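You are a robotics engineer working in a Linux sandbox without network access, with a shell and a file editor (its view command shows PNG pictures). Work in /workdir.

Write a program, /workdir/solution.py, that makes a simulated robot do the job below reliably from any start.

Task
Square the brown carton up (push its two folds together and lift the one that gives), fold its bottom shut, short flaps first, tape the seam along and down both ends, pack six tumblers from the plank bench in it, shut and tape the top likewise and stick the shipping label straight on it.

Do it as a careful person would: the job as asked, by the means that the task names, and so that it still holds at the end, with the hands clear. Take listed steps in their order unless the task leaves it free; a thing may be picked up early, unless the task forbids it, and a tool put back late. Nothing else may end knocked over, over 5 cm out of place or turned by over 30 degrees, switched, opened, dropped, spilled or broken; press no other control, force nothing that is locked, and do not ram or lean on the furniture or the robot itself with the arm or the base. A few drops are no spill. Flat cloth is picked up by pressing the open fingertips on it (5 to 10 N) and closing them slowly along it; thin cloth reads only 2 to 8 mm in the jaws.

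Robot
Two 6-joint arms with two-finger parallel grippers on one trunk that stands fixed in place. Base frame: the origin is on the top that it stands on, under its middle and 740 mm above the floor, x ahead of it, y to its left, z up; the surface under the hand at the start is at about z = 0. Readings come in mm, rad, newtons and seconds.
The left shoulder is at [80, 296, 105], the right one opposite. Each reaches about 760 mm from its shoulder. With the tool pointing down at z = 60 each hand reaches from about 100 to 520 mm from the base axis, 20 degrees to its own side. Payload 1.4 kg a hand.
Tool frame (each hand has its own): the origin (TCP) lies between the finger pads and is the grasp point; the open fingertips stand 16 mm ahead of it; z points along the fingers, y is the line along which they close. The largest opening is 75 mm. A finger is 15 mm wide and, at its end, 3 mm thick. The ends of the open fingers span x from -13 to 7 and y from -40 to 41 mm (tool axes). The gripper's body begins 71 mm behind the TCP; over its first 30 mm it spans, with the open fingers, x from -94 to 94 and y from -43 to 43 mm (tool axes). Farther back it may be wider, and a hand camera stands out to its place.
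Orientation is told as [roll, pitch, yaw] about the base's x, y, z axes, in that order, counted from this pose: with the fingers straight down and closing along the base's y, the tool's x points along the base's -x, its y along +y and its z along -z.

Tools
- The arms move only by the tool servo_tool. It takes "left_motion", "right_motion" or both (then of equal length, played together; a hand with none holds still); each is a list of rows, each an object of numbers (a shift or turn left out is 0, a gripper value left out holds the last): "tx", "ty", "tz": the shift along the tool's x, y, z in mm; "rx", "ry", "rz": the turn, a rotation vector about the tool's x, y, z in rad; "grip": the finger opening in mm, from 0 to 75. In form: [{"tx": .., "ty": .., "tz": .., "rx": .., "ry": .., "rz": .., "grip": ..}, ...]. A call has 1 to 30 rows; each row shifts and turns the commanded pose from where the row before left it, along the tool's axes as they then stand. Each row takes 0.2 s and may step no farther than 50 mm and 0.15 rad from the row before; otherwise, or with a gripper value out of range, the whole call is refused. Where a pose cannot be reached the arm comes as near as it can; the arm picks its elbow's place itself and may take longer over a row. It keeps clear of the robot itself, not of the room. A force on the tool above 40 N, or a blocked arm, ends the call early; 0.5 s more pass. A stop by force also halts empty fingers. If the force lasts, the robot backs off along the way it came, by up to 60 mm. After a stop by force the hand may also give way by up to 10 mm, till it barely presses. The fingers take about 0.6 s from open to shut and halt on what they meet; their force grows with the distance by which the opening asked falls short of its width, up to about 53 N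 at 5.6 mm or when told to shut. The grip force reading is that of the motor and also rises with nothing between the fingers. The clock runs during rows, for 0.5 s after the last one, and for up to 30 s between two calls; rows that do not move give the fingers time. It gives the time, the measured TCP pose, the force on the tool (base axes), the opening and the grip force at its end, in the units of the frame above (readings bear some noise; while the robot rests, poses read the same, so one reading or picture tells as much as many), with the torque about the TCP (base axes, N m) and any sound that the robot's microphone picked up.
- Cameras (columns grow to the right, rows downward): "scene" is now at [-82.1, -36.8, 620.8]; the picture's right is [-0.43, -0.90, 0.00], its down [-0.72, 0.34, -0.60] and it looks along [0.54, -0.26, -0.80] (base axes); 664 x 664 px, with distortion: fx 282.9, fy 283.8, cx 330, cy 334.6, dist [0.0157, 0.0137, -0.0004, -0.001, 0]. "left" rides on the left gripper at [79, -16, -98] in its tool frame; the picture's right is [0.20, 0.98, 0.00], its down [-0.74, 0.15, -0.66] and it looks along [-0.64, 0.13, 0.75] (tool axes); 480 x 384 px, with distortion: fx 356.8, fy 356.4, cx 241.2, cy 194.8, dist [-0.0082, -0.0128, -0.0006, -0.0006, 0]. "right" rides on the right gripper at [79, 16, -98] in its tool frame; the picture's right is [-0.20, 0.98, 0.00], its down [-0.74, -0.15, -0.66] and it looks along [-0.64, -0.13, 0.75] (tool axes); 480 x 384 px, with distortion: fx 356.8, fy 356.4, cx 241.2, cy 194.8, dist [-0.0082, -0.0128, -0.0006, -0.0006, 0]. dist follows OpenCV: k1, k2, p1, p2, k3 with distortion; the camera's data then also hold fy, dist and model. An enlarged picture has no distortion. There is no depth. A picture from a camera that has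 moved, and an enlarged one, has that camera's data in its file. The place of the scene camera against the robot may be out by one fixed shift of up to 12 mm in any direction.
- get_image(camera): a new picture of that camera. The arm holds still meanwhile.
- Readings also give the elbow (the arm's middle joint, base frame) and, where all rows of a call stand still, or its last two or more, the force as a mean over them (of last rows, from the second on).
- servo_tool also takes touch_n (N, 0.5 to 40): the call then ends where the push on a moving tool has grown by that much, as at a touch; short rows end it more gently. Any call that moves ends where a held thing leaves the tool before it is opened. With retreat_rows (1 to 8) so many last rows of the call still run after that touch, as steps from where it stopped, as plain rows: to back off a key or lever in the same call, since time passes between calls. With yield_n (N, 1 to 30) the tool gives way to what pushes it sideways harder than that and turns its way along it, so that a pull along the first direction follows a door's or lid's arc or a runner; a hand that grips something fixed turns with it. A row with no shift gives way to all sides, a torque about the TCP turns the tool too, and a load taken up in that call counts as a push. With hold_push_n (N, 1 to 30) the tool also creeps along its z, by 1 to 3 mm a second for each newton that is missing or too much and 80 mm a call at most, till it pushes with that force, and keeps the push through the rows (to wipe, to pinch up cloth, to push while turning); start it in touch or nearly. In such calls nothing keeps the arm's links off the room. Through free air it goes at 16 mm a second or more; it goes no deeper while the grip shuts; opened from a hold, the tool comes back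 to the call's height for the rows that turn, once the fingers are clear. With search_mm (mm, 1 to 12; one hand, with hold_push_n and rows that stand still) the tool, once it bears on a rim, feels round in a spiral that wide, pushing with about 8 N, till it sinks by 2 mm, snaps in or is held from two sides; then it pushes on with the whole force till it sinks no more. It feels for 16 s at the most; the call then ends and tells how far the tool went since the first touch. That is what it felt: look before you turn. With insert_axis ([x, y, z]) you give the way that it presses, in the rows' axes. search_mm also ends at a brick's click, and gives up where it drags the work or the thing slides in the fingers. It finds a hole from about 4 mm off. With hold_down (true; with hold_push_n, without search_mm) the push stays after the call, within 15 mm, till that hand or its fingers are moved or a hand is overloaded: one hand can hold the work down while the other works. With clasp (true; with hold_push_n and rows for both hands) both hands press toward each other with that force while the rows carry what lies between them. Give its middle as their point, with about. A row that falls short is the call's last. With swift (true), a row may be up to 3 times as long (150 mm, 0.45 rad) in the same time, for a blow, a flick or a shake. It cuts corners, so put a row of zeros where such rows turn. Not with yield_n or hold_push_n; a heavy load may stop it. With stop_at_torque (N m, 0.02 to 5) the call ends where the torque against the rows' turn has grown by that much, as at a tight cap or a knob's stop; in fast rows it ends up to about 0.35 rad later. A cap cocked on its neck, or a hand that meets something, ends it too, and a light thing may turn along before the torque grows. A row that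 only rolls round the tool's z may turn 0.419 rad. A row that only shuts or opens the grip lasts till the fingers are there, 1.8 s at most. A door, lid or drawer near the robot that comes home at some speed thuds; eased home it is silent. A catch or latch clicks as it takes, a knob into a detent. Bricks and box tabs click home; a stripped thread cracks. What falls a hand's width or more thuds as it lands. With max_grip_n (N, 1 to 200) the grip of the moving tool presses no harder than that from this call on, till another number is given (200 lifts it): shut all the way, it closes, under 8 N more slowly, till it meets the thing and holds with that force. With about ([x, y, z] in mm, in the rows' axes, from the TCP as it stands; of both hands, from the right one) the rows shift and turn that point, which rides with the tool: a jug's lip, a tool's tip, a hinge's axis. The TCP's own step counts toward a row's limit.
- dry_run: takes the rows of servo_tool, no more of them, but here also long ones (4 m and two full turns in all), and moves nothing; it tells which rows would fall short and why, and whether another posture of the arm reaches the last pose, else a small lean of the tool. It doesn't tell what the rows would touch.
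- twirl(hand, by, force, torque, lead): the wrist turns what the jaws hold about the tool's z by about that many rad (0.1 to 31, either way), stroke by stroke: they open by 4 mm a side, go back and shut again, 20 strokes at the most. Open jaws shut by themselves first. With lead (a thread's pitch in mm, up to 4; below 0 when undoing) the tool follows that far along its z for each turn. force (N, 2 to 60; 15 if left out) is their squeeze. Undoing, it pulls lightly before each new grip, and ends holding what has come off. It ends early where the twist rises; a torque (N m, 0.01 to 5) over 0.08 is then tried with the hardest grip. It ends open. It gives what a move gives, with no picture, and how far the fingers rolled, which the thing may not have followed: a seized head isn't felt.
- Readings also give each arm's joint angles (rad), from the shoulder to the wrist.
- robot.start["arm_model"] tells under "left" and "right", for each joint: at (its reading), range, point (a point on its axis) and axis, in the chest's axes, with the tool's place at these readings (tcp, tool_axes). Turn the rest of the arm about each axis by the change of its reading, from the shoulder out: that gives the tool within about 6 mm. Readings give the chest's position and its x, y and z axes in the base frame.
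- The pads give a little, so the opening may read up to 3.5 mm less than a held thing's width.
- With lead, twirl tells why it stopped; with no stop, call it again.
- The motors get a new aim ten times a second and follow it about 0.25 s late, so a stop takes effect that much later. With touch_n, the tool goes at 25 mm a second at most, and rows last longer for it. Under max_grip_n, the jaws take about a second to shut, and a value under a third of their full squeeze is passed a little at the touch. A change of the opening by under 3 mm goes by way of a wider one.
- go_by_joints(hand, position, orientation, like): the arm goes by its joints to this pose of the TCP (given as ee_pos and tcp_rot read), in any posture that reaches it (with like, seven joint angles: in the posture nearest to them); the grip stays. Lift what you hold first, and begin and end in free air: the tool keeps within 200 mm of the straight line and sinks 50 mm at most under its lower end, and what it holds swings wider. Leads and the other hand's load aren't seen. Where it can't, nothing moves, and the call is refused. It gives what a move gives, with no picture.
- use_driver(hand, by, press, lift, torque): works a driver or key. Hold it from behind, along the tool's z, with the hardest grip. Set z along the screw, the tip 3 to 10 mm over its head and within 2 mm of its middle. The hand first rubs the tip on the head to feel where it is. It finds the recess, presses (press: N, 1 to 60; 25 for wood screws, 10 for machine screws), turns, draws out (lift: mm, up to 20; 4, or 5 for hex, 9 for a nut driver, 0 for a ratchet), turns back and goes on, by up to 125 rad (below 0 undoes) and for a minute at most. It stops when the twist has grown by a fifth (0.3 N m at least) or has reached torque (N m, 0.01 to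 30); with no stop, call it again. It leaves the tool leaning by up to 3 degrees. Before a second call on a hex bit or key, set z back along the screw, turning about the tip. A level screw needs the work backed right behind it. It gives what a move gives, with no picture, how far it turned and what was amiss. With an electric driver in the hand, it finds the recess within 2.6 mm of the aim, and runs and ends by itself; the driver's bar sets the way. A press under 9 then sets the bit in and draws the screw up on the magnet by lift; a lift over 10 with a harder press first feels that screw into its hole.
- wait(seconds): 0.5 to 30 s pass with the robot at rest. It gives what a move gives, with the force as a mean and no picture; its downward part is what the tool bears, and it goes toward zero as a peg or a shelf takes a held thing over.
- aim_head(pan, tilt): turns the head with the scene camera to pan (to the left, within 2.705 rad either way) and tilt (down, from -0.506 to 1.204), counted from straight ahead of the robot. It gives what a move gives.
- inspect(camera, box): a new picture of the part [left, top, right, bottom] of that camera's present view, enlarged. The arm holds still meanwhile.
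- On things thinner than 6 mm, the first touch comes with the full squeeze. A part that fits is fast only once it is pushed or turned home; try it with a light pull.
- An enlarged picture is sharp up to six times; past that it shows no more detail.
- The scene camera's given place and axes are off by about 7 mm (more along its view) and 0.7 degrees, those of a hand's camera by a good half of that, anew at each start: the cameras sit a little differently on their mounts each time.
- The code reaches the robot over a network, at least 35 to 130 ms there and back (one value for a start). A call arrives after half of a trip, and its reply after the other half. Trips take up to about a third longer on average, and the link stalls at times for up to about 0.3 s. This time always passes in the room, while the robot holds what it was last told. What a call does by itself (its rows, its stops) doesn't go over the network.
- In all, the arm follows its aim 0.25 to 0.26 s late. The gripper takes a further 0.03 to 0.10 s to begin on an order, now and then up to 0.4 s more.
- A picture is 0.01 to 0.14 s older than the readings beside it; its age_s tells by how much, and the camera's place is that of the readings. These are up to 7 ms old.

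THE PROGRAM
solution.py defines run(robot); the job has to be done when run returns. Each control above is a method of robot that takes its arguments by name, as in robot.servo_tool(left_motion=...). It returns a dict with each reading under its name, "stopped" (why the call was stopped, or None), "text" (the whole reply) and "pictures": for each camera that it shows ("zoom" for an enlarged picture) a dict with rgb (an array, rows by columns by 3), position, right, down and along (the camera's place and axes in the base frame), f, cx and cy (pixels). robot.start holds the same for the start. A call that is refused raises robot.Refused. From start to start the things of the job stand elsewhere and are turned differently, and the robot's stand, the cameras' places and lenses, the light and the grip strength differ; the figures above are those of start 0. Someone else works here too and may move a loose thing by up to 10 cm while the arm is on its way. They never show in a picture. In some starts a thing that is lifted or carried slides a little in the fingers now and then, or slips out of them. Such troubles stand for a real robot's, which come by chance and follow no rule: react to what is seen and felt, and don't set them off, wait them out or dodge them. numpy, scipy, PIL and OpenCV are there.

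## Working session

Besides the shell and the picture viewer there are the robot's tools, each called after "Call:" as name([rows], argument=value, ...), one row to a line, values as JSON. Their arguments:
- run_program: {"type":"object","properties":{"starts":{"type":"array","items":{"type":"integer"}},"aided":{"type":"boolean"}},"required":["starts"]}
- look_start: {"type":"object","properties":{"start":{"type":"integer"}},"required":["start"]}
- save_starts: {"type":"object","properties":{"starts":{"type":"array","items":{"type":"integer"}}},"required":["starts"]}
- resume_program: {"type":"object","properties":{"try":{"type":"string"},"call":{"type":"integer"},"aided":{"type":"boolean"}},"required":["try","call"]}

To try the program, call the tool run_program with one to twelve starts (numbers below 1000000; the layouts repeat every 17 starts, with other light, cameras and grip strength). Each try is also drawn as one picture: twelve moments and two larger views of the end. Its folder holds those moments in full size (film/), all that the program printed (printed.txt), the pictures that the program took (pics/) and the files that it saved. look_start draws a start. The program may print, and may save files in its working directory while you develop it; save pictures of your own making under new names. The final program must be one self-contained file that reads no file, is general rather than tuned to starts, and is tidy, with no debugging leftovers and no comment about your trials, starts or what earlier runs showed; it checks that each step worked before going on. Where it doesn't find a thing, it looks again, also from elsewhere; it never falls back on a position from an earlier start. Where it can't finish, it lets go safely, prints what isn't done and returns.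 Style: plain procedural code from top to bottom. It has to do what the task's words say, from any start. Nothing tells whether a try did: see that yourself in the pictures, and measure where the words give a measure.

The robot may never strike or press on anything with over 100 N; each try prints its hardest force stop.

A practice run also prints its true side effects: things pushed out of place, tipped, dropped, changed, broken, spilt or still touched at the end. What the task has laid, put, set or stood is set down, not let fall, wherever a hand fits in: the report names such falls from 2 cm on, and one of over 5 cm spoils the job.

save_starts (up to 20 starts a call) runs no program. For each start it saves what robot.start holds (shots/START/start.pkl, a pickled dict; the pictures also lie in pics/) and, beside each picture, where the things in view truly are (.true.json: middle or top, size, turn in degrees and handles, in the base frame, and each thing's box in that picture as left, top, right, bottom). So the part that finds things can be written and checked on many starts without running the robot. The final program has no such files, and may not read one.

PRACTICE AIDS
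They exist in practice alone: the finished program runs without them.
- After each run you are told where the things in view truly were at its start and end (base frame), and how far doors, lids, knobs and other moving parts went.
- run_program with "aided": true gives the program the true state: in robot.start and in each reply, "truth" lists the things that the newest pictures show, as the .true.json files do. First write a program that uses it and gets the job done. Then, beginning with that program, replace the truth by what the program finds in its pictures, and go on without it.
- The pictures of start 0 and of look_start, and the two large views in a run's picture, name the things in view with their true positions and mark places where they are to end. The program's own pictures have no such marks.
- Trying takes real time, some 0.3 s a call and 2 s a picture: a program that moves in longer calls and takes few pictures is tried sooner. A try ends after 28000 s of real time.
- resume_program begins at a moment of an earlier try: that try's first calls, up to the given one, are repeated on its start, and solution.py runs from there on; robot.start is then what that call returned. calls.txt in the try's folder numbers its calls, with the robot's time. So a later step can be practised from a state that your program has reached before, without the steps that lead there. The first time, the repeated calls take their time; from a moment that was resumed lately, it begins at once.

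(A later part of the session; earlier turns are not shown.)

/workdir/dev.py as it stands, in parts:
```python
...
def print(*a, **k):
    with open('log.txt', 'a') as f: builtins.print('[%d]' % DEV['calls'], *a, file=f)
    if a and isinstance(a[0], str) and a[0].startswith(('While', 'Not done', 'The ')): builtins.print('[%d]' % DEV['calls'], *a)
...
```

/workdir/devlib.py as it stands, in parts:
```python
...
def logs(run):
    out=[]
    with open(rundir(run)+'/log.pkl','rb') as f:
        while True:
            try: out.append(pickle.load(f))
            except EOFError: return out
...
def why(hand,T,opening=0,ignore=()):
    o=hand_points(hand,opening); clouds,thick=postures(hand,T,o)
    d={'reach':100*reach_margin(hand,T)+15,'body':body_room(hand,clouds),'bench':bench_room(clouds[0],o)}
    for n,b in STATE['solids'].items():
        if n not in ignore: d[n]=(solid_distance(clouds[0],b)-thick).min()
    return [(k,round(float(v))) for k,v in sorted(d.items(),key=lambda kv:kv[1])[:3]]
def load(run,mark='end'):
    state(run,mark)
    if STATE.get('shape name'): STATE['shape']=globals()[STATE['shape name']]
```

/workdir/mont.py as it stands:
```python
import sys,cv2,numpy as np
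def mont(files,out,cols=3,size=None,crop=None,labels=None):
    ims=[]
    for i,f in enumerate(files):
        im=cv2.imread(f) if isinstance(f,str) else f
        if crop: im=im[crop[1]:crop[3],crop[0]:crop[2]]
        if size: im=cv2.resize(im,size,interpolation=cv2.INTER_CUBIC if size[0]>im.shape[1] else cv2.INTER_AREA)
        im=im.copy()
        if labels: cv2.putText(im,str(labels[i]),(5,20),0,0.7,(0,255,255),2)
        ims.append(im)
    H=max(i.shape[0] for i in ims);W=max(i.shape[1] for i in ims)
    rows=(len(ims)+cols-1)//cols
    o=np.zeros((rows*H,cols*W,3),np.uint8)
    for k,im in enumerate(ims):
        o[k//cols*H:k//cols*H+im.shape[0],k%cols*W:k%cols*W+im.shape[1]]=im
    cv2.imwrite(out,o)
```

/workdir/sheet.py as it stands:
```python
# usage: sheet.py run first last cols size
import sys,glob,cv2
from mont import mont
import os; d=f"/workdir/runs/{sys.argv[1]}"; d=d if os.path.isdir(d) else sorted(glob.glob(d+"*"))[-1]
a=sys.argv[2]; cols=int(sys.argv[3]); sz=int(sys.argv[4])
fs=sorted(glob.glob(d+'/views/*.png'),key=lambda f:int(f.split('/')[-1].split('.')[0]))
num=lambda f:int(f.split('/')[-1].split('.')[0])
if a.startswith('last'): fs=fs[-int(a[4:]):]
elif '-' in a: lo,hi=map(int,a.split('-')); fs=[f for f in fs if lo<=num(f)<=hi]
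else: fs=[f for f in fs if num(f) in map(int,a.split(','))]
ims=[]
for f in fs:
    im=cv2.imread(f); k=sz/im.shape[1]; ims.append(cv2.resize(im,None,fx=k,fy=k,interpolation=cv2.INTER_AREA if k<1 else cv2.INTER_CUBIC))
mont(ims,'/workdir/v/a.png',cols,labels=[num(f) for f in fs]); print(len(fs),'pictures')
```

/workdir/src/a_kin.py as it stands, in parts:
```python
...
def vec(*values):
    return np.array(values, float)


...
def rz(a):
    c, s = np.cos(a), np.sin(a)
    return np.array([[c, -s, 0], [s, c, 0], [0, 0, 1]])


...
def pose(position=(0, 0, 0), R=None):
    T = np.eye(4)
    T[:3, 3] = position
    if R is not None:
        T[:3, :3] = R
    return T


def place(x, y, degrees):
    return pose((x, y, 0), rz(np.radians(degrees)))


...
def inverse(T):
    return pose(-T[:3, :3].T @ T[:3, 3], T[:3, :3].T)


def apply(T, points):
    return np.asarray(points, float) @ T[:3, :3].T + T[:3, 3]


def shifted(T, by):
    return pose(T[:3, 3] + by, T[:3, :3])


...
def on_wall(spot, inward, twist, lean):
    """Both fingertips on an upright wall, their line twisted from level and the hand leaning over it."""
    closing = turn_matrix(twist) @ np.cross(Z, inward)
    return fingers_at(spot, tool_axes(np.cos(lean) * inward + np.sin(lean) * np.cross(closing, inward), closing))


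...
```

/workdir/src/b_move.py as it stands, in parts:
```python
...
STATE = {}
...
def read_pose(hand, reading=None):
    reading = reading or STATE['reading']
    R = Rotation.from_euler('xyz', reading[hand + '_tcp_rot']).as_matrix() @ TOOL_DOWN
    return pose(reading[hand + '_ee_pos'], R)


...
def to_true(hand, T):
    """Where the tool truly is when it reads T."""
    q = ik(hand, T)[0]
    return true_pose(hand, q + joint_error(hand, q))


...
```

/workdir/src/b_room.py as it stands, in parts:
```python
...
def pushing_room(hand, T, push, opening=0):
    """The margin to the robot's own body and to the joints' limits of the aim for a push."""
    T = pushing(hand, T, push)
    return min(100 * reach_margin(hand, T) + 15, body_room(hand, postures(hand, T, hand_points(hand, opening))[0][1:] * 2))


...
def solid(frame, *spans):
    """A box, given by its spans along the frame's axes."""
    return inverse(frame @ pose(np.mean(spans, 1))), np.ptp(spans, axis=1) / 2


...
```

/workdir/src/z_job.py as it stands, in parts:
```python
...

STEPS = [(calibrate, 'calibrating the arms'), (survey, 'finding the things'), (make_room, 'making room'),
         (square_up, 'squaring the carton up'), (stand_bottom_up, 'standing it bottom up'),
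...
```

```bash
cd /workdir && python3 sheet.py 096_start50 516,519,532,533,548,550 3 520; for s in 61 48 47 49 39 36; do grep -A9 "gun along" runs/096_start$s/log.txt | sed 's/ *roll//; s/, 88,/,/; s/  */ /g' | cut -d']' -f2,3 | tr '\n' ' '; echo; done
```

```text
6 pictures
 gun along, sideways 3.0 -2.5 0.49  (-130, -52, 0, 0) [123. -1. -56.] [0. 1. 0.  (-116, -52, 5.5, -1) [110. 0. -53.] [0. 0. 0.  (-116, -25, 5.5, -0.5) [109. -1. -30.] [0. 1. 0.  (-116, -4, 5.5, -0.5) [109. -1. -8.] [0. 1. 0.  (-116, -4, 1.5, 0) [114. -2. -9.] [0. 2. 0.  (-116, 8, 1.5, -1) [105. 1. 9.] [0. 2. 0.  (-94, 20, 0, 0) [88. 0. 14.] [0. 1. 0.  (-94, 12, 0.5, 3) [82. 0. 10.] [0. 1. 0.  (-88, 12, 1, 5.3) [75. 1. 10.] [0. 1. 0. --  gun along, sideways 5.5 -2.8 0.49  (-130, -41, 0, 0) [123. 0. -45.] [ 0. -0. 0.  (-116, -41, 5.5, -1) [110. 4. -41.] [ 0. -2. 0.  (-116, -25, 5.5, -0.5) [108. 2. -28.] [ 0. -3. 0.  (-116, -4, 5.5, -0.5) [94. -3. -9.] [ 0. -2. 0.  (-116, -4, 1.5, 0) [95. -3. -9.] [0. 0. 0.  (-116, 8, 1.5, -1) [88. 2. 5.] [-6. -1. 0.  (-94, 20, 0, 0) [83. 0. 17.] [-6. -1. 0.  (-94, 12, 0.5, 3) [77. -2. 8.] [-6. 0. 0.  (-88, 12, 1, 5.3) [68. -1. 8.] [-6. 1. 0. 
 gun along, sideways -4.0 -6.8 0.49  (-130, -52, 0, 0) [126. -1. -55.] [0. 0. 0.  (-116, -52, 5.5, -1) [107. 1. -53.] [ 0. -0. 0.  (-116, -25, 5.5, -0.5) [106. -1. -28.] [0. 0. 0.  (-116, -4, 5.5, -0.5) [106. -1. -7.] [0. 1. 0.  (-116, -4, 1.5, 0) [111. -1. -5.] [0. 1. 0.  (-116, 8, 1.5, -1) [101. 4. 10.] [-3. -1. 0.  (-94, 20, 0, 0) [88. -3. 18.] [-3. 1. 0.  (-94, 12, 0.5, 3) [83. -1. 12.] [-3. 2. 0.  (-88, 12, 1, 5.3) [72. 2. 11.] [-3. 1. 0. --  gun along, sideways -4.2 -7.2 0.49  (-130, -41, 0, 0) [128. -3. -43.] [0. 2. 0.  (-116, -41, 5.5, -1) [108. 2. -42.] [0. 1. 0.  (-116, -25, 5.5, -0.5) [107. -1. -29.] [0. 1. 0.  (-116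, -4, 5.5, -0.5) [107. -0. -7.] [0. 1. 0.  (-116, -4, 1.5, 0) [112. 1. -6.] [0. 1. 0.  (-116, 8, 1.5, -1) [102. 1. 9.] [-2. 1. 0.  (-94, 20, 0, 0) [89. -1. 17.] [-2. 1. 0.  (-94, 12, 0.5, 3) [84. -3. 11.] [-2. 3. 0.  (-88, 12, 1, 5.3) [74. 0. 11.] [-2. 3. 0. 
 gun along, sideways -3.8 -13.8 0.49  (-130, -52, 0, 0) [123. -1. -53.] [0. 1. 0.  (-116, -52, 5.5, -1) [108. -1. -53.] [0. 2. 0.  (-116, -25, 5.5, -0.5) [107. 1. -27.] [0. 1. 0.  (-116, -4, 5.5, -0.5) [107. 0. -5.] [0. 1. 0.  (-116, -4, 1.5, 0) [111. 1. -2.] [0. 0. 0.  (-116, 8, 1.5, -1) [89. -1. 11.] [-3. 1. 0.  (-94, 20, 0, 0) [88. -0. 18.] [-3. 1. 0.  (-94, 12, 0.5, 3) [81. -3. 10.] [-3. 3. 0.  (-88, 12, 1, 5.3) [71. -1. 10.] [-3. 3. 0. --  gun along, sideways -1.8 -13.5 0.49  (-130, -41, 0, 0) [124. -4. -42.] [0. 2. 0.  (-116, -41, 5.5, -1) [111. 0. -40.] [0. 2. 0.  (-116, -25, 5.5, -0.5) [110. -1. -28.] [0. 3. 0.  (-116, -4, 5.5, -0.5) [105. 1. -1.] [0. 2. 0.  (-116, -4, 1.5, 0) [108. 4. 1.] [ 0. -0. 0.  (-116, 8, 1.5, -1) [88. 0. 9.] [-6. -0. 0.  (-94, 20, 0, 0) [84. -2. 20.] [-6. 1. 0.  (-94, 12, 0.5, 3) [76. -5. 9.] [-6. 4. 0.  (-88, 12, 1, 5.3) [63. -2. 9.] [-6. 5. 0. 
 gun along, sideways -0.9 -16.6 0.48  (-130, -52, 0, 0) [124. -0. -54.] [0. 0. 0.  (-116, -52, 5.5, -1) [107. -1. -55.] [0. 1. 0.  (-116, -25, 5.5, -0.5) [108. -0. -30.] [0. 1. 0.  (-116, -4, 5.5, -0.5) [107. -1. -7.] [0. 1. 0.  (-116, -4, 1.5, 0) [108. 4. 1.] [ 0. -1. 0.  (-116, 8, 1.5, -1) [82. -1. 9.] [-6. -0. 0.  (-94, 20, 0, 0) [83. -0. 17.] [-6. -0. 0.  (-94, 12, 0.5, 3) [76. -2. 9.] [-6. 1. 0.  (-88, 12, 1, 5.3) [65. -1. 8.] [-6. 2. 0. --  gun along, sideways -1.4 -7.2 0.49  (-130, -41, 0, 0) [122. -3. -43.] [0. 2. 0.  (-116, -41, 5.5, -1) [109. 1. -42.] [0. 1. 0.  (-116, -25, 5.5, -0.5) [109. -0. -29.] [0. 1. 0.  (-116, -4, 5.5, -0.5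) [102. 2. -1.] [ 0. -0. 0.  (-116, -4, 1.5, 0) [106. 1. 1.] [ 0. -1. 0.  (-116, 8, 1.5, -1) [98. 0. 7.] [-6. -1. 0.  (-94, 20, 0, 0) [81. -3. 16.] [-6. 0. 0.  (-94, 12, 0.5, 3) [74. -3. 8.] [-6. 2. 0.  (-88, 12, 1, 5.3) [66. -2. 7.] [-6. 3. 0. 
 gun along, sideways -1.2 -1.7 0.49  (-130, -52, 0, 0) [128. -1. -53.] [0. 1. 0.  (-116, -52, 5.5, -1) [107. -1. -51.] [0. 1. 0.  (-116, -25, 5.5, -0.5) [107. -1. -27.] [0. 2. 0.  (-116, -4, 5.5, -0.5) [106. -3. -7.] [0. 4. 0.  (-116, -4, 1.5, 0) [111. 0. -6.] [0. 3. 0.  (-116, 8, 1.5, -1) [100. 3. 10.] [-3. 2. 0.  (-94, 20, 0, 0) [89. 1. 20.] [-3. 1. 0.  (-94, 12, 0.5, 3) [82. -1. 12.] [-3. 2. 0.  (-88, 12, 1, 5.3) [74. -1. 11.] [-3. 3. 0. --  gun along, sideways 0.2 -2.2 0.48  (-130, -41, 0, 0) [126. -3. -42.] [0. 2. 0.  (-116, -41, 5.5, -1) [107. 2. -40.] [0. 1. 0.  (-116, -25, 5.5, -0.5) [107. 1. -26.] [0. 0. 0.  (-116, -4, 5.5, -0.5) [106. -0. -5.] [0. 1. 0.  (-116, -4, 1.5, 0) [109. -1. -3.] [0. 1. 0.  (-116, 8, 1.5, -1) [105. 1. 8.] [-5. 0. 0.  (-94, 20, 0, 0) [87. -2. 19.] [-5. 1. 0.  (-94, 12, 0.5, 3) [79. -3. 11.] [-5. 3. 0.  (-88, 12, 1, 5.3) [67. -0. 10.] [-5. 3. 0. 
 gun along, sideways -1.7 0.2 0.48  (-130, -52, 0, 0) [125. -3. -57.] [0. 2. 0.  (-116, -52, 5.5, -1) [108. 1. -55.] [0. 2. 0.  (-116, -25, 5.5, -0.5) [107. -1. -32.] [0. 2. 0.  (-116, -4, 5.5, -0.5) [107. 0. -9.] [0. 2. 0.  (-116, -4, 1.5, 0) [112. -1. -8.] [0. 3. 0.  (-116, 8, 1.5, -1) [103. 2. 10.] [-2. 2. 0.  (-94, 20, 0, 0) [88. 0. 17.] [-2. 1. 0.  (-94, 12, 0.5, 3) [84. 0. 13.] [-2. 1. 0.  (-88, 12, 1, 5.3) [77. 1. 12.] [-2. 1. 0. --  gun along, sideways -2.0 -1.2 0.49  (-130, -41, 0, 0) [124. -3. -45.] [0. 2. 0.  (-116, -41, 5.5, -1) [109. -0. -43.] [0. 2. 0.  (-116, -25, 5.5, -0.5) [108. -1. -29.] [0. 3. 0.  (-116, -4, 5.5, -0.5) [108. 0. -9.] [0.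 2. 0.  (-116, -4, 1.5, 0) [113. 0. -8.] [0. 2. 0.  (-116, 8, 1.5, -1) [107. -0. 6.] [-1. 2. 0.  (-94, 20, 0, 0) [89. -2. 17.] [-1. 3. 0.  (-94, 12, 0.5, 3) [83. -1. 11.] [-1. 4. 0.  (-88, 12, 1, 5.3) [74. 2. 11.] [-1. 3. 0. 
```

View /workdir/v/a.png

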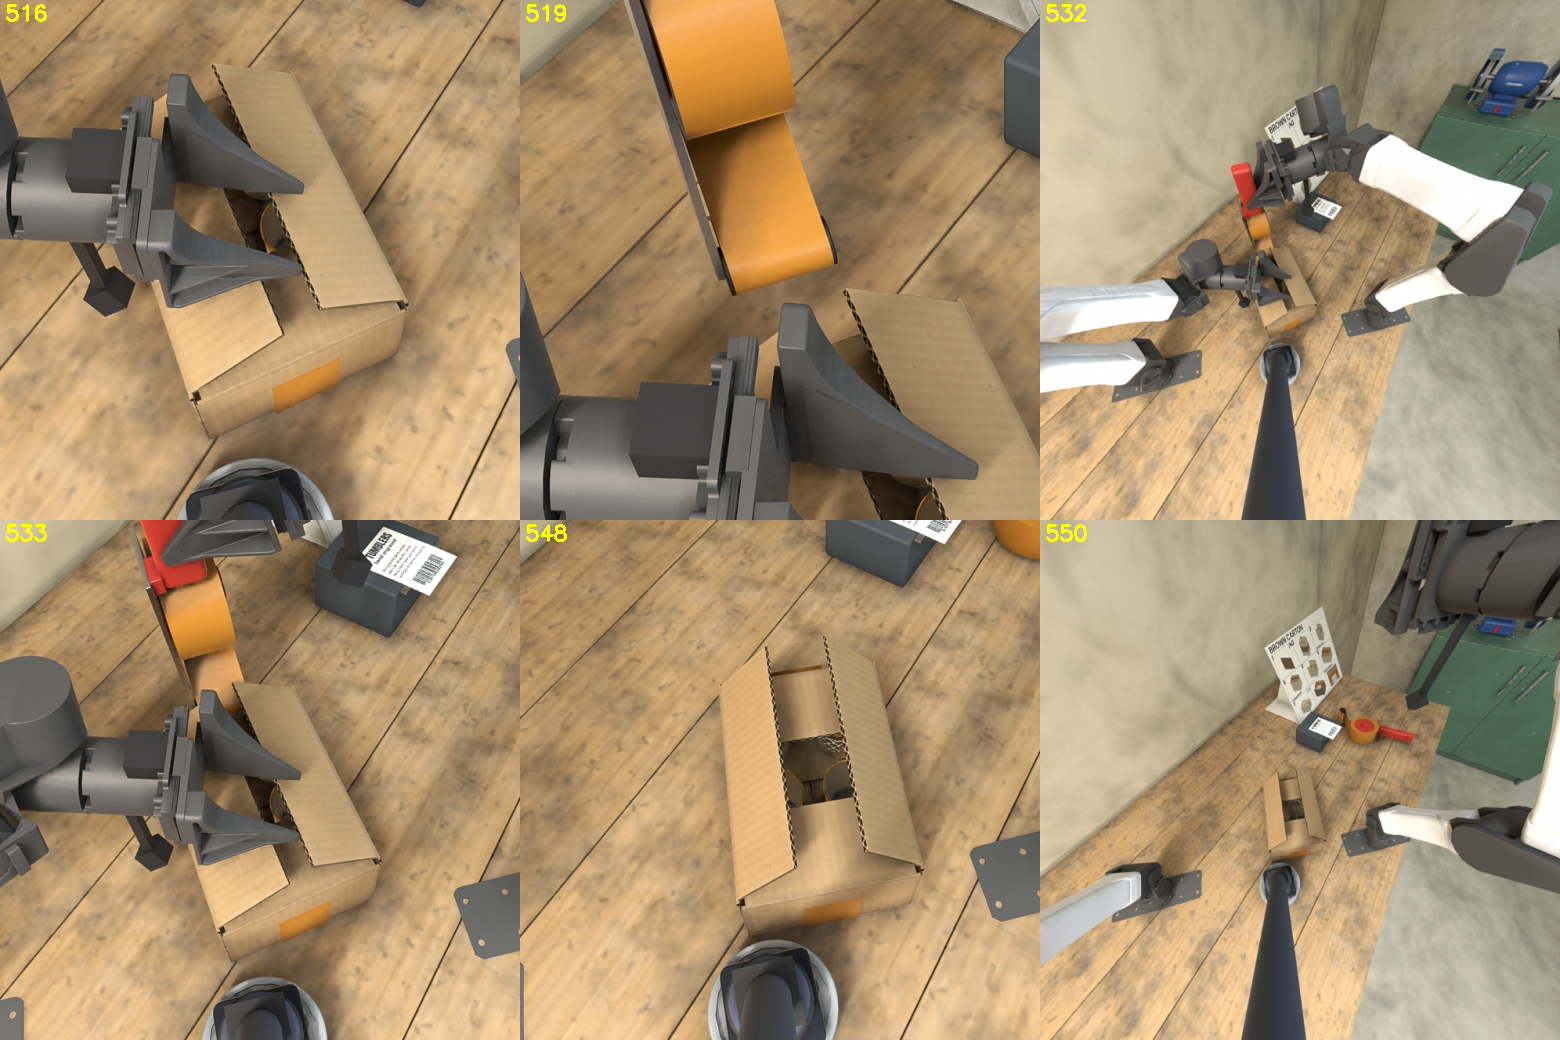

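```bash
cd /workdir; sed -n 30,207p src/f_look.py | grep -n "def see_carton" -B12 -A62 | cut -d- -f2- | cut -c1-220; sed -n 72,90p src/e_see2.py; cat > t.py <<'E'
from devlib import *
import re
for d in sorted(glob.glob('/workdir/runs/09[2356]_*')):
    L=open(d+'/log.txt').read().split('\n'); lg=None
    for i,l in enumerate(L):
        if 'gun along' in l:
            j=max(k for k in range(i) if '   carton [' in L[k]); n=int(L[j][1:L[j].index(']')])
            m=re.match(r'.*carton \[ *(\S+) +(\S+)\] (\S+) \[ *(\S+)',L[j]); c=place(*map(float,m.groups()[:3]))
            load(d,'calibrate'); lg=lg or {a:(b,r) for a,b,r in logs(d)}
            out=[]
            for k in (n-2,n-1):
                T=inverse(c)@to_true('left',read_pose('left',lg[k][1])); out+=[apply(T,(7,s*25,16)).round()[1:] for s in (1,-1)]
            print(d[-11:],n,m.group(4),*out)
E
python3 t.py
```

```text
    note_gun(search('tape gun', gun_in))


def see_label():
    note_label(search('label', label_in))


def carton_view(frame, shape, margin):
    points = carton_panels(**shape)[0].reshape(-1, 3)
    return look_at(corners(frame, *zip(points.min(0) - [margin, margin, 0], points.max(0) + [margin, margin, 0])))


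132:def see_carton(*expected):
    """Finds the carton in one of the expected (frame, shape) pairs, at first near them and then farther off, and gives
    its shape. Without any, it is expected as last noted."""
    expected = expected or [(STATE['carton'], STATE['shape'])]
    for margin, shifts, needed in ((50, (0,), 0.7), (140, (-100, -50, 0, 50, 100), 0.62)):
        view = carton_view(*expected[0], margin)
        fits = [(*fit_carton(view, shape, shifted(frame, (dx, dy, 0)), 32, 0.24), shape)
                for frame, shape in expected for dx in shifts for dy in shifts]
        frame, support, shape = max(fits, key=lambda fit: fit[1])
        frame, support, skew = fit_skewed(view, shape, frame)
        DEV_CARTON(frame, [round(f[1], 2) for f in fits[:4]] + [support, skew])  # DEV
        if support > needed:
            note_carton(frame, shape, skew)
            STATE['carton view'] = view
            return shape
        park(*(h for h in SIDE if h not in STATE['holding']))
    raise Trouble('the carton is not to be seen in the shape that it should have')


def see_flaps(*flaps):
    """The angles of these upper flaps in the last picture of the carton."""
    shape = {'upper': (0, 0, 0, 0), 'skew': STATE['skew']} | STATE['shape']
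    upper = flap_angles(STATE['carton view'], shape, STATE['carton'], flaps)['upper']
    print('flaps', upper)  # DEV
    return [upper[k] for k in flaps]


def confirm_carton():
    """With the hands beside it, makes sure that the carton still stands where it did."""
    frame, shape = STATE['carton'], STATE['shape'] | {'skew': STATE['skew']}
    view = carton_view(frame, shape, 20)
    seen, support = fit_carton(view, shape, frame, 14, 0)
    unmoved = edge_support(view, in_sight(view, frame, *carton_panels(**shape)))
    print('confirm', round(unmoved, 2), round(support, 2), round(apart(seen, frame)[0]))  # DEV
    if max(support, unmoved) < 0.45 or (apart(seen, frame)[0] > 9 and support > unmoved + 0.05):
        raise Trouble('the carton has been moved')


def survey():
    wall, leaflet = search('wall and leaflet', fixtures_in)
    STATE['solids']['wall'] = solid(wall, (0, 200), (-2000, 2000), (-100, 1500))
    STATE['solids']['leaflet'] = solid(leaflet @ pose(R=ry(np.pi / 6)), (0, 170), (-210, 210), (0, 306))
    STATE['wood'] = free_wood(STATE['overview'])
    see_label()
    note_carton(search('carton', flat_carton_in), FLAT)
    see_gun()
    STATE['homes'] = {'label': STATE['label'], 'gun': STATE['gun']}


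FLAT = {'height': 0}
TUBE = {'height': 74, 'lie': rx(np.pi / 2)}
STANDING = {'height': 117}
HALF_FOLDED = STANDING | {'upper': (90, 90, 0, 0)}
BOTTOM_FOLDED = STANDING | {'upper': (90, 90, 52, 52)}
SEALED = {'upper': (90, 90, 90, 90), 'taped': True}
BOTTOM_TAPED = STANDING | SEALED
ON_END = {'height': 104, 'lie': ry(np.pi / 2)} | SEALED
UPRIGHT = {'height': 49, 'lower': (90, 90)}
TOP_CREASED = UPRIGHT | {'upper': (66, 66, 0, 0)}
TOP_FOLDED = UPRIGHT | {'upper': (87, 87, 52, 52)}
TOP_TAPED = UPRIGHT | SEALED
/092_start1 233 0.9 [-23. 167.] [ -4. 167.] [-19. 159.] [ -1. 159.]
/092_start1 524 0.89 [-26. 114.] [ -5. 111.] [-20.  94.] [ 0. 94.]
092_start12 235 0.87 [-22. 166.] [ -3. 165.] [-21. 156.] [ -2. 157.]
092_start12 496 0.89 [-32. 128.] [-12. 124.] [-22.  94.] [-3. 94.]
/092_start4 266 0.95 [-21. 166.] [ -3. 166.] [-20. 158.] [ -2. 158.]
/092_start4 519 0.91 [-24. 106.] [ -5. 105.] [-19.  90.] [-0. 91.]
/092_start7 266 0.86 [-23. 165.] [ -3. 165.] [-21. 157.] [ -1. 158.]
/092_start7 528 0.91 [-27. 114.] [ -6. 112.] [-21.  93.] [-1. 93.]
093_start22 282 0.87 [-22. 165.] [ -3. 165.] [-20. 157.] [ -2. 158.]
093_start22 541 0.89 [-32. 129.] [-11. 125.] [-20.  93.] [-1. 93.]
093_start23 322 0.83 [-23. 164.] [ -4. 164.] [-22. 154.] [ -3. 155.]
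093_start31 277 0.87 [-21. 167.] [ -2. 167.] [-19. 160.] [  0. 161.]
093_start31 542 0.77 [-32. 132.] [-11. 128.] [-23. 111.] [ -3. 110.]
095_start40 235 0.83 [-22. 166.] [ -3. 166.] [-20. 157.] [ -2. 157.]
095_start40 528 0.85 [-33. 127.] [-13. 123.] [-21.  92.] [-2. 93.]
095_start42 265 0.85 [-23. 167.] [ -4. 166.] [-20. 158.] [ -2. 159.]
095_start42 538 0.88 [-23. 101.] [ -4. 100.] [-19.  91.] [-0. 92.]
095_start44 227 0.9 [-21. 168.] [ -2. 168.] [-20. 159.] [ -1. 160.]
095_start45 234 0.89 [-20. 168.] [ -2. 168.] [-18. 161.] [ -0. 162.]
095_start45 513 0.89 [-31. 131.] [-11. 128.] [-21.  99.] [ -2. 100.]
096_start36 259 0.9 [-19. 167.] [ -0. 168.] [-16. 161.] [  2. 163.]
096_start36 539 0.9 [-28. 124.] [ -7. 122.] [-21.  96.] [-0. 97.]
096_start39 241 0.89 [-22. 166.] [ -3. 166.] [-19. 158.] [ -1. 159.]
096_start39 501 0.72 [-33. 129.] [-13. 125.] [-33. 126.] [-13. 123.]
096_start43 280 0.9 [-22. 166.] [ -4. 166.] [-20. 158.] [ -2. 158.]
096_start47 262 0.9 [-22. 167.] [ -3. 167.] [-20. 160.] [ -1. 161.]
096_start47 525 0.91 [-32. 128.] [-12. 125.] [-22.  94.] [-3. 94.]
096_start48 253 0.87 [-22. 166.] [ -3. 166.] [-20. 158.] [ -1. 159.]
096_start48 509 0.89 [-33. 130.] [-13. 127.] [-20.  93.] [-1. 94.]
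096_start49 324 0.85 [-25. 168.] [ -6. 167.] [-22. 159.] [ -3. 159.]
096_start49 585 0.9 [-28. 115.] [ -9. 112.] [-21.  92.] [-2. 93.]
096_start50 234 0.85 [-21. 166.] [ -2. 166.] [-19. 157.] [ -1. 158.]
096_start50 516 0.7 [-35. 130.] [-14. 126.] [-34. 126.] [-14. 123.]
096_start61 252 0.84 [-22. 165.] [ -3. 165.] [-20. 159.] [ -1. 160.]
096_start61 543 0.89 [-31. 125.] [-10. 123.] [-20.  94.] [-1. 95.]
```

```bash
cd /workdir && sed -n 1,72p src/e_see2.py; grep -n "def on_wall" -A8 src/*.py | cut -d- -f3-; grep -h "flaps \[" runs/09[2356]_*/log.txt | cut -d' ' -f3- | sort | uniq -c | sort -k2 | awk '{printf "%s%s%s%s:%s ",$2,$3,$4,$5,$1}'; awk -F'[][]' '$2>=425 && $2<=480' runs/096_start36/log.txt | grep -v tight | cut -c1-150
```

```text
# ---------------------------------------------------------------- seeing the carton

def carton_panels(height, lie=np.eye(3), lower=(0, 0), upper=(0, 0, 0, 0), skew=0, taped=False):
    """The corners of the carton's walls and flaps over its place on the bench, and its edges. The body's middle is that
    high; flap angles are in degrees, the short flaps' first; the short walls are out of square by skew."""
    if not height:
        return rectangle(-170, 170, -115, 115, FLAT_TOP)[None], FLAT_EDGES
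    panels, edges = [], []
    for k, (normal, half, width, hinge) in enumerate(((X, 103, 70, 43), (-X, 103, 70, 43), (Y, 73, 101, 47), (-Y, 73, 101, 47))):
        along = np.cross(Z, normal)
        panels.append([half * normal + a * width * along + b * hinge * Z for a, b in ((1, 1), (1, -1), (-1, -1), (-1, 1))])
        edges += loop(panels[-1])[::2] * (k > 1)
        for s, angle in ((-1, lower[k // 2]), (1, upper[k])):
            fold = np.radians(angle)
            base, out = half * normal + s * hinge * Z, 70 * (s * np.cos(fold) * Z - np.sin(fold) * normal)
            panels.append([base + a * (width - 3) * along + b * out for a, b in ((1, 0), (1, 1), (-1, 1), (-1, 0))])
            edges += loop(panels[-1])[:4 if angle > 20 else 3]
    pieces = pieces_of(edges, 24)
    under_tape = taped & (np.abs(pieces.mean(1)[:, 1]) < 24) & (pieces.mean(1)[:, 2] > 40)
    lay = pose(height * Z, lie @ np.column_stack([X, rz(np.radians(skew)) @ Y, Z]))
    return apply(lay, panels), apply(lay, pieces[~under_tape])


def in_sight(view, frame, panels, pieces):
    """Those pieces of a thing that none of its panels hides."""
    middles = pieces.mean(1)
    rays = apply(inverse(frame), view['T'][:3, 3]) - middles
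    rays /= np.linalg.norm(rays, axis=1, keepdims=True)
    seen = np.ones(len(pieces), bool)
    for panel in panels:
        a, b = panel[1] - panel[0], panel[3] - panel[0]
        normal = unit(np.cross(a, b))
        depth = (panel[0] - middles) @ normal
        reach = depth / (rays @ normal + 1e-9)
        shares = (middles + reach[:, None] * rays - panel[0]) @ np.column_stack([a / (a @ a), b / (b @ b)])
        seen &= ~((reach > 0) & (np.abs(depth) > 2.5) & (np.abs(shares - 0.5) < 0.52).all(1))
    return apply(frame, pieces[seen])


def fit_carton(view, shape, frame, reach=25, turn=0.16):
    """The place of the carton in that shape near the frame, and how well it fits."""
    model = carton_panels(**shape)
    return fit_edges(view, lambda T: in_sight(view, T, *model), frame, reach, turn)


def fit_skewed(view, shape, frame):
    """Refines a fit by letting the short walls stand out of square. Gives the place, how well it fits, and the skew."""
    skews = (0,) if shape is FLAT else (0, 2.5, -2.5, 5, -5) + (8, -8) * ('taped' not in shape and 'lower' not in shape)
    return max(((*fit_carton(view, shape | {'skew': skew}, frame @ place(0, 0, -skew / 3), 8, 0), skew) for skew in skews),
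               key=lambda fit: fit[1] - abs(fit[2]) / 200)


def flap_angles(view, shape, frame, flaps):
    """The shape with these of its upper flaps folded as far as the picture shows. A flap that doesn't show stands up."""
    for k in flaps:
        def support(angle):
            upper = [angle if j == k else other for j, other in enumerate(shape['upper'])]
            panels = carton_panels(**shape | {'upper': upper})[0]
            flap = panels[3 * k + 2]
            pieces = in_sight(view, frame, panels, np.vstack([pieces_of(loop(flap)[:3], 12), pieces_of([flap[1:3]], 12)]))
            eye, a, b = view['T'][:3, 3], *apply(frame, flap[[0, 3]])
            pieces = pieces[np.abs((pieces.mean(1) - eye) @ unit(np.cross(a - eye, b - eye))) > 7]
            profiles = edge_profiles(view, pieces, 5, 0.8, True)[0] if len(pieces) else np.zeros((1, 21))
            return profiles[:, 4:17].max(1).sum() / max(len(pieces), 18), upper

        best, upper = max(map(support, range(-10, 104, 3)))
        print('flap', k, upper[k], round(best, 2))  # DEV
        shape = shape | {'upper': [0 if j == k and best < 0.3 else angle for j, angle in enumerate(upper)]}
    return shape

src/a_kin.py:102:def on_wall(spot, inward, twist, lean):
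    """Both fingertips on an upright wall, their line twisted from level and the hand leaning over it."""
    closing = turn_matrix(twist) @ np.cross(Z, inward)
    return fingers_at(spot, tool_axes(np.cos(lean) * inward + np.sin(lean) * np.cross(closing, inward), closing))


def base_distance(hand, spot):
    return np.hypot(spot[0] - 60, spot[1] - 300 * SIDE[hand])

[101,86,0,0]:1 [11,71,0,0]:1 [11,74,0,0]:1 [2,-1,0,0]:5 [2,2,0,0]:1 [47,2,0,0]:1 [5,-1,0,0]:4 [5,2,0,0]:4 [65,59,0,0]:1 [65,62,0,0]:1 [65,68,0,0]:1 [65,74,0,0]:2 [65,80,0,0]:1 [68,56,0,0]:1 [68,65,0,0]:2 [68,68,0,0]:2 [68,71,0,0]:2 [68,74,0,0]:2 [71,65,0,0]:1 [87,87,50,53]:2 [87,87,53,53]:2 [87,87,53,56]:2 [87,87,53,95]:1 [87,87,56,50]:2 [87,87,56,53]:4 [87,87,56,56]:1 [87,87,59,50]:1 [87,87,59,53]:1 [89,-1,0,0]:1 [90,90,50,50]:2 [90,90,50,53]:3 [90,90,50,56]:4 [90,90,53,53]:8 [90,90,53,56]:1 [90,90,56,50]:1 [92,89,0,0]:2 [92,92,0,0]:2 [95,83,0,0]:1 [95,86,0,0]:1 [95,92,0,0]:4 [98,86,0,0]:2 [98,89,0,0]:1 [98,92,0,0]:3 [98,95,0,0]:2 [428] confirm 0.88 0.86 2
[430]    packed left [-2. 39. 57.] 3 47.4
[435]    carton [187. -43.] 9.3 [0.83 0.87 2.5 ]
[435]        C=([174,26,47.0],10,90) Ft=1 I=([186,-45,8.0],10,None) Kt=1 Lt=-2 Rt=0
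[435] MARK pack clock 784.4 real 977 cpu 48
[435] flap 0 89 0.77
[435] flap 1 -1 0.97
[435] flaps [89, -1, 0, 0]
[437] confirm 0.88 0.86 2
[451]        C=([174,26,47.0],10,90) Ft=1 I=([186,-45,8.0],10,None) K=92 Kt=1 L=88 Lb=90 Lt=114 Rt=10
[453]    carton [186. -44.] 9.7 [0.8  0.7  0.85 2.5 ]
[453]        C=([173,25,47.0],10,90) Ft=1 I=([185,-46,8.0],10,None) Kt=1 L=88 Lb=90 Lt=67 R=88 Rt=10
[453] flap 0 11 0.95
[453] flap 1 74 0.92
[453] flaps [11, 74, 0, 0]
[453] While folding the short top flaps: a short top flap has not stayed down
[453]  ['fold_top_short_flaps']
[453] MARK trouble2 clock 815.6 real 1012 cpu 50
[455]        C=([173,25,47.0],10,90) Fb=90 Ft=1 K=92 Kt=1 L=88 Lb=90 Lt=67 R=88 Rb=90 Rt=10
[463]    carton [185. -44.] 9.5 [0.81 0.84 2.5 ]
[463]        C=([173,25,47.0],10,90) Ft=1 Kt=1 Rt=10
[465] flap 0 11 0.94
[465] flap 1 71 0.96
[465] flaps [11, 71, 0, 0]
[467] confirm 0.85 0.83 0
```

```bash
cd /workdir && cat > t.py <<'E'
from devlib import *
for d in sorted(glob.glob('/workdir/runs/096_*'))[:4]:
  for mark,top in (('fold_bottom_long_flaps',164.5),('fold_top',96.5)):
    try: load(d,mark)
    except FileNotFoundError: continue
    c=STATE['carton']
    T=c@on_wall(vec(-44,-22,top+4),rz(-0.4)@-Y,0*Z,0.1 if top>130 else 0.17)
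    STATE['solids']['carton']=solid(c,(-105,105),(-75,75),(0,top-2))
    print(d[-7:],top,[apply(inverse(c)@T,(7,s*25,16)).round() for s in (1,-1)])
    for roll in (0,0.2,0.3,-0.3):
        U=T@pose((7,25,16),rz(roll))@pose((-7,-25,-16))
        print('  ',roll,apply(inverse(c)@U,(7,-25,16)).round(),'cam',apply(inverse(c)@U,(90,-16,-116)).round(),[why('left',shifted(U,z*Z+b*c[:3,1]),50) for z,b in ((45,0),(5,9))],round(pushing_room('left',shifted(U,9*c[:3,1]),-7*Z,50)))
E
python3 t.py
```

```text
start36 164.5 [array([-21., -31., 165.]), array([-67., -12., 165.])]
   0 [-67. -12. 165.] cam [ -4. 113.  95.] [[('carton', 22), ('body', 46), ('reach', 72)], [('carton', 7), ('body', 46), ('reach', 56)]] 49
   0.2 [-66. -11. 155.] cam [ 12. 107.  89.] [[('carton', 16), ('body', 31), ('reach', 68)], [('carton', -3), ('body', 32), ('reach', 52)]] 33
   0.3 [-64. -11. 150.] cam [ 20. 104.  87.] [[('carton', 12), ('body', 24), ('reach', 66)], [('carton', -8), ('body', 26), ('reach', 50)]] 26
   -0.3 [-65. -14. 179.] cam [-26. 121. 111.] [[('carton', 29), ('body', 54), ('reach', 76)], [('carton', 6), ('body', 54), ('reach', 61)]] 53
start36 96.5 [array([-21., -31.,  97.]), array([-67., -12.,  97.])]
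   0 [-67. -12.  97.] cam [ -2. 118.  37.] [[('carton', 26), ('body', 46), ('reach', 56)], [('carton', 7), ('bench', 19), ('reach', 42)]] 37
   0.2 [-65. -10.  87.] cam [ 14. 112.  31.] [[('carton', 21), ('body', 30), ('reach', 52)], [('carton', -3), ('bench', 13), ('body', 32)]] 32
   0.3 [-64. -10.  82.] cam [ 22. 109.  29.] [[('carton', 17), ('body', 25), ('reach', 50)], [('carton', -8), ('bench', 12), ('body', 26)]] 27
   -0.3 [-66. -15. 111.] cam [-24. 124.  53.] [[('carton', 33), ('body', 56), ('reach', 61)], [('carton', 6), ('bench', 36), ('reach', 47)]] 42
start39 164.5 [array([-21., -31., 165.]), array([-67., -12., 165.])]
   0 [-67. -12. 165.] cam [ -4. 113.  95.] [[('carton', 22), ('reach', 75), ('body', 79)], [('carton', 7), ('reach', 59), ('bench', 77)]] 54
   0.2 [-66. -11. 155.] cam [ 12. 107.  89.] [[('carton', 16), ('body', 62), ('reach', 71)], [('carton', -3), ('reach', 55), ('body', 61)]] 50
   0.3 [-64. -11. 150.] cam [ 20. 104.  87.] [[('carton', 12), ('body', 54), ('reach', 69)], [('carton', -8), ('reach', 53), ('body', 54)]] 48
   -0.3 [-65. -14. 179.] cam [-26. 121. 111.] [[('carton', 29), ('reach', 80), ('body', 82)], [('carton', 6), ('reach', 64), ('body', 81)]] 59
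start39 96.5 [array([-21., -31.,  97.]), array([-67., -12.,  97.])]
   0 [-67. -12.  97.] cam [ -2. 118.  37.] [[('carton', 26), ('bench', 59), ('reach', 59)], [('carton', 7), ('bench', 19), ('reach', 46)]] 41
   0.2 [-65. -10.  87.] cam [ 14. 112.  31.] [[('carton', 21), ('bench', 53), ('reach', 55)], [('carton', -3), ('bench', 13), ('reach', 42)]] 37
   0.3 [-64. -10.  82.] cam [ 22. 109.  29.] [[('carton', 17), ('bench', 52), ('reach', 53)], [('carton', -8), ('bench', 12), ('reach', 40)]] 35
   -0.3 [-66. -15. 111.] cam [-24. 124.  53.] [[('carton', 33), ('reach', 65), ('bench', 76)], [('carton', 6), ('bench', 36), ('reach', 52)]] 47
start43 164.5 [array([-21., -31., 165.]), array([-67., -12., 165.])]
   0 [-67. -12. 165.] cam [ -4. 113.  95.] [[('carton', 22), ('reach', 74), ('body', 80)], [('carton', 7), ('reach', 59), ('bench', 77)]] 54
   0.2 [-66. -11. 155.] cam [ 12. 107.  89.] [[('carton', 16), ('body', 63), ('reach', 70)], [('carton', -3), ('reach', 55), ('body', 62)]] 50
   0.3 [-64. -11. 150.] cam [ 20. 104.  87.] [[('carton', 12), ('body', 56), ('reach', 68)], [('carton', -8), ('reach', 53), ('body', 56)]] 48
   -0.3 [-65. -14. 179.] cam [-26. 121. 111.] [[('carton', 29), ('reach', 80), ('body', 85)], [('carton', 6), ('reach', 64), ('body', 85)]] 59
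start47 164.5 [array([-21., -31., 165.]), array([-67., -12., 165.])]
   0 [-67. -12. 165.] cam [ -4. 113.  95.] [[('carton', 22), ('body', 70), ('reach', 75)], [('carton', 7), ('reach', 59), ('body', 69)]] 54
   0.2 [-66. -11. 155.] cam [ 12. 107.  89.] [[('carton', 16), ('body', 53), ('reach', 71)], [('carton', -3), ('body', 52), ('reach', 56)]] 50
   0.3 [-64. -11. 150.] cam [ 20. 104.  87.] [[('carton', 12), ('body', 46), ('reach', 69)], [('carton', -8), ('body', 46), ('reach', 54)]] 47
   -0.3 [-65. -14. 179.] cam [-26. 121. 111.] [[('carton', 29), ('body', 75), ('reach', 80)], [('carton', 6), ('reach', 64), ('body', 75)]] 59
start47 96.5 [array([-21., -31.,  97.]), array([-67., -12.,  97.])]
   0 [-67. -12.  97.] cam [ -2. 118.  37.] [[('carton', 26), ('bench', 59), ('reach', 61)], [('carton', 7), ('bench', 19), ('reach', 47)]] 43
   0.2 [-65. -10.  87.] cam [ 14. 112.  31.] [[('carton', 21), ('body', 52), ('bench', 53)], [('carton', -3), ('bench', 13), ('reach', 43)]] 39
   0.3 [-64. -10.  82.] cam [ 22. 109.  29.] [[('carton', 17), ('body', 45), ('bench', 52)], [('carton', -8), ('bench', 12), ('reach', 41)]] 37
   -0.3 [-66. -15. 111.] cam [-24. 124.  53.] [[('carton', 33), ('reach', 66), ('bench', 76)], [('carton', 6), ('bench', 36), ('reach', 53)]] 48
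```

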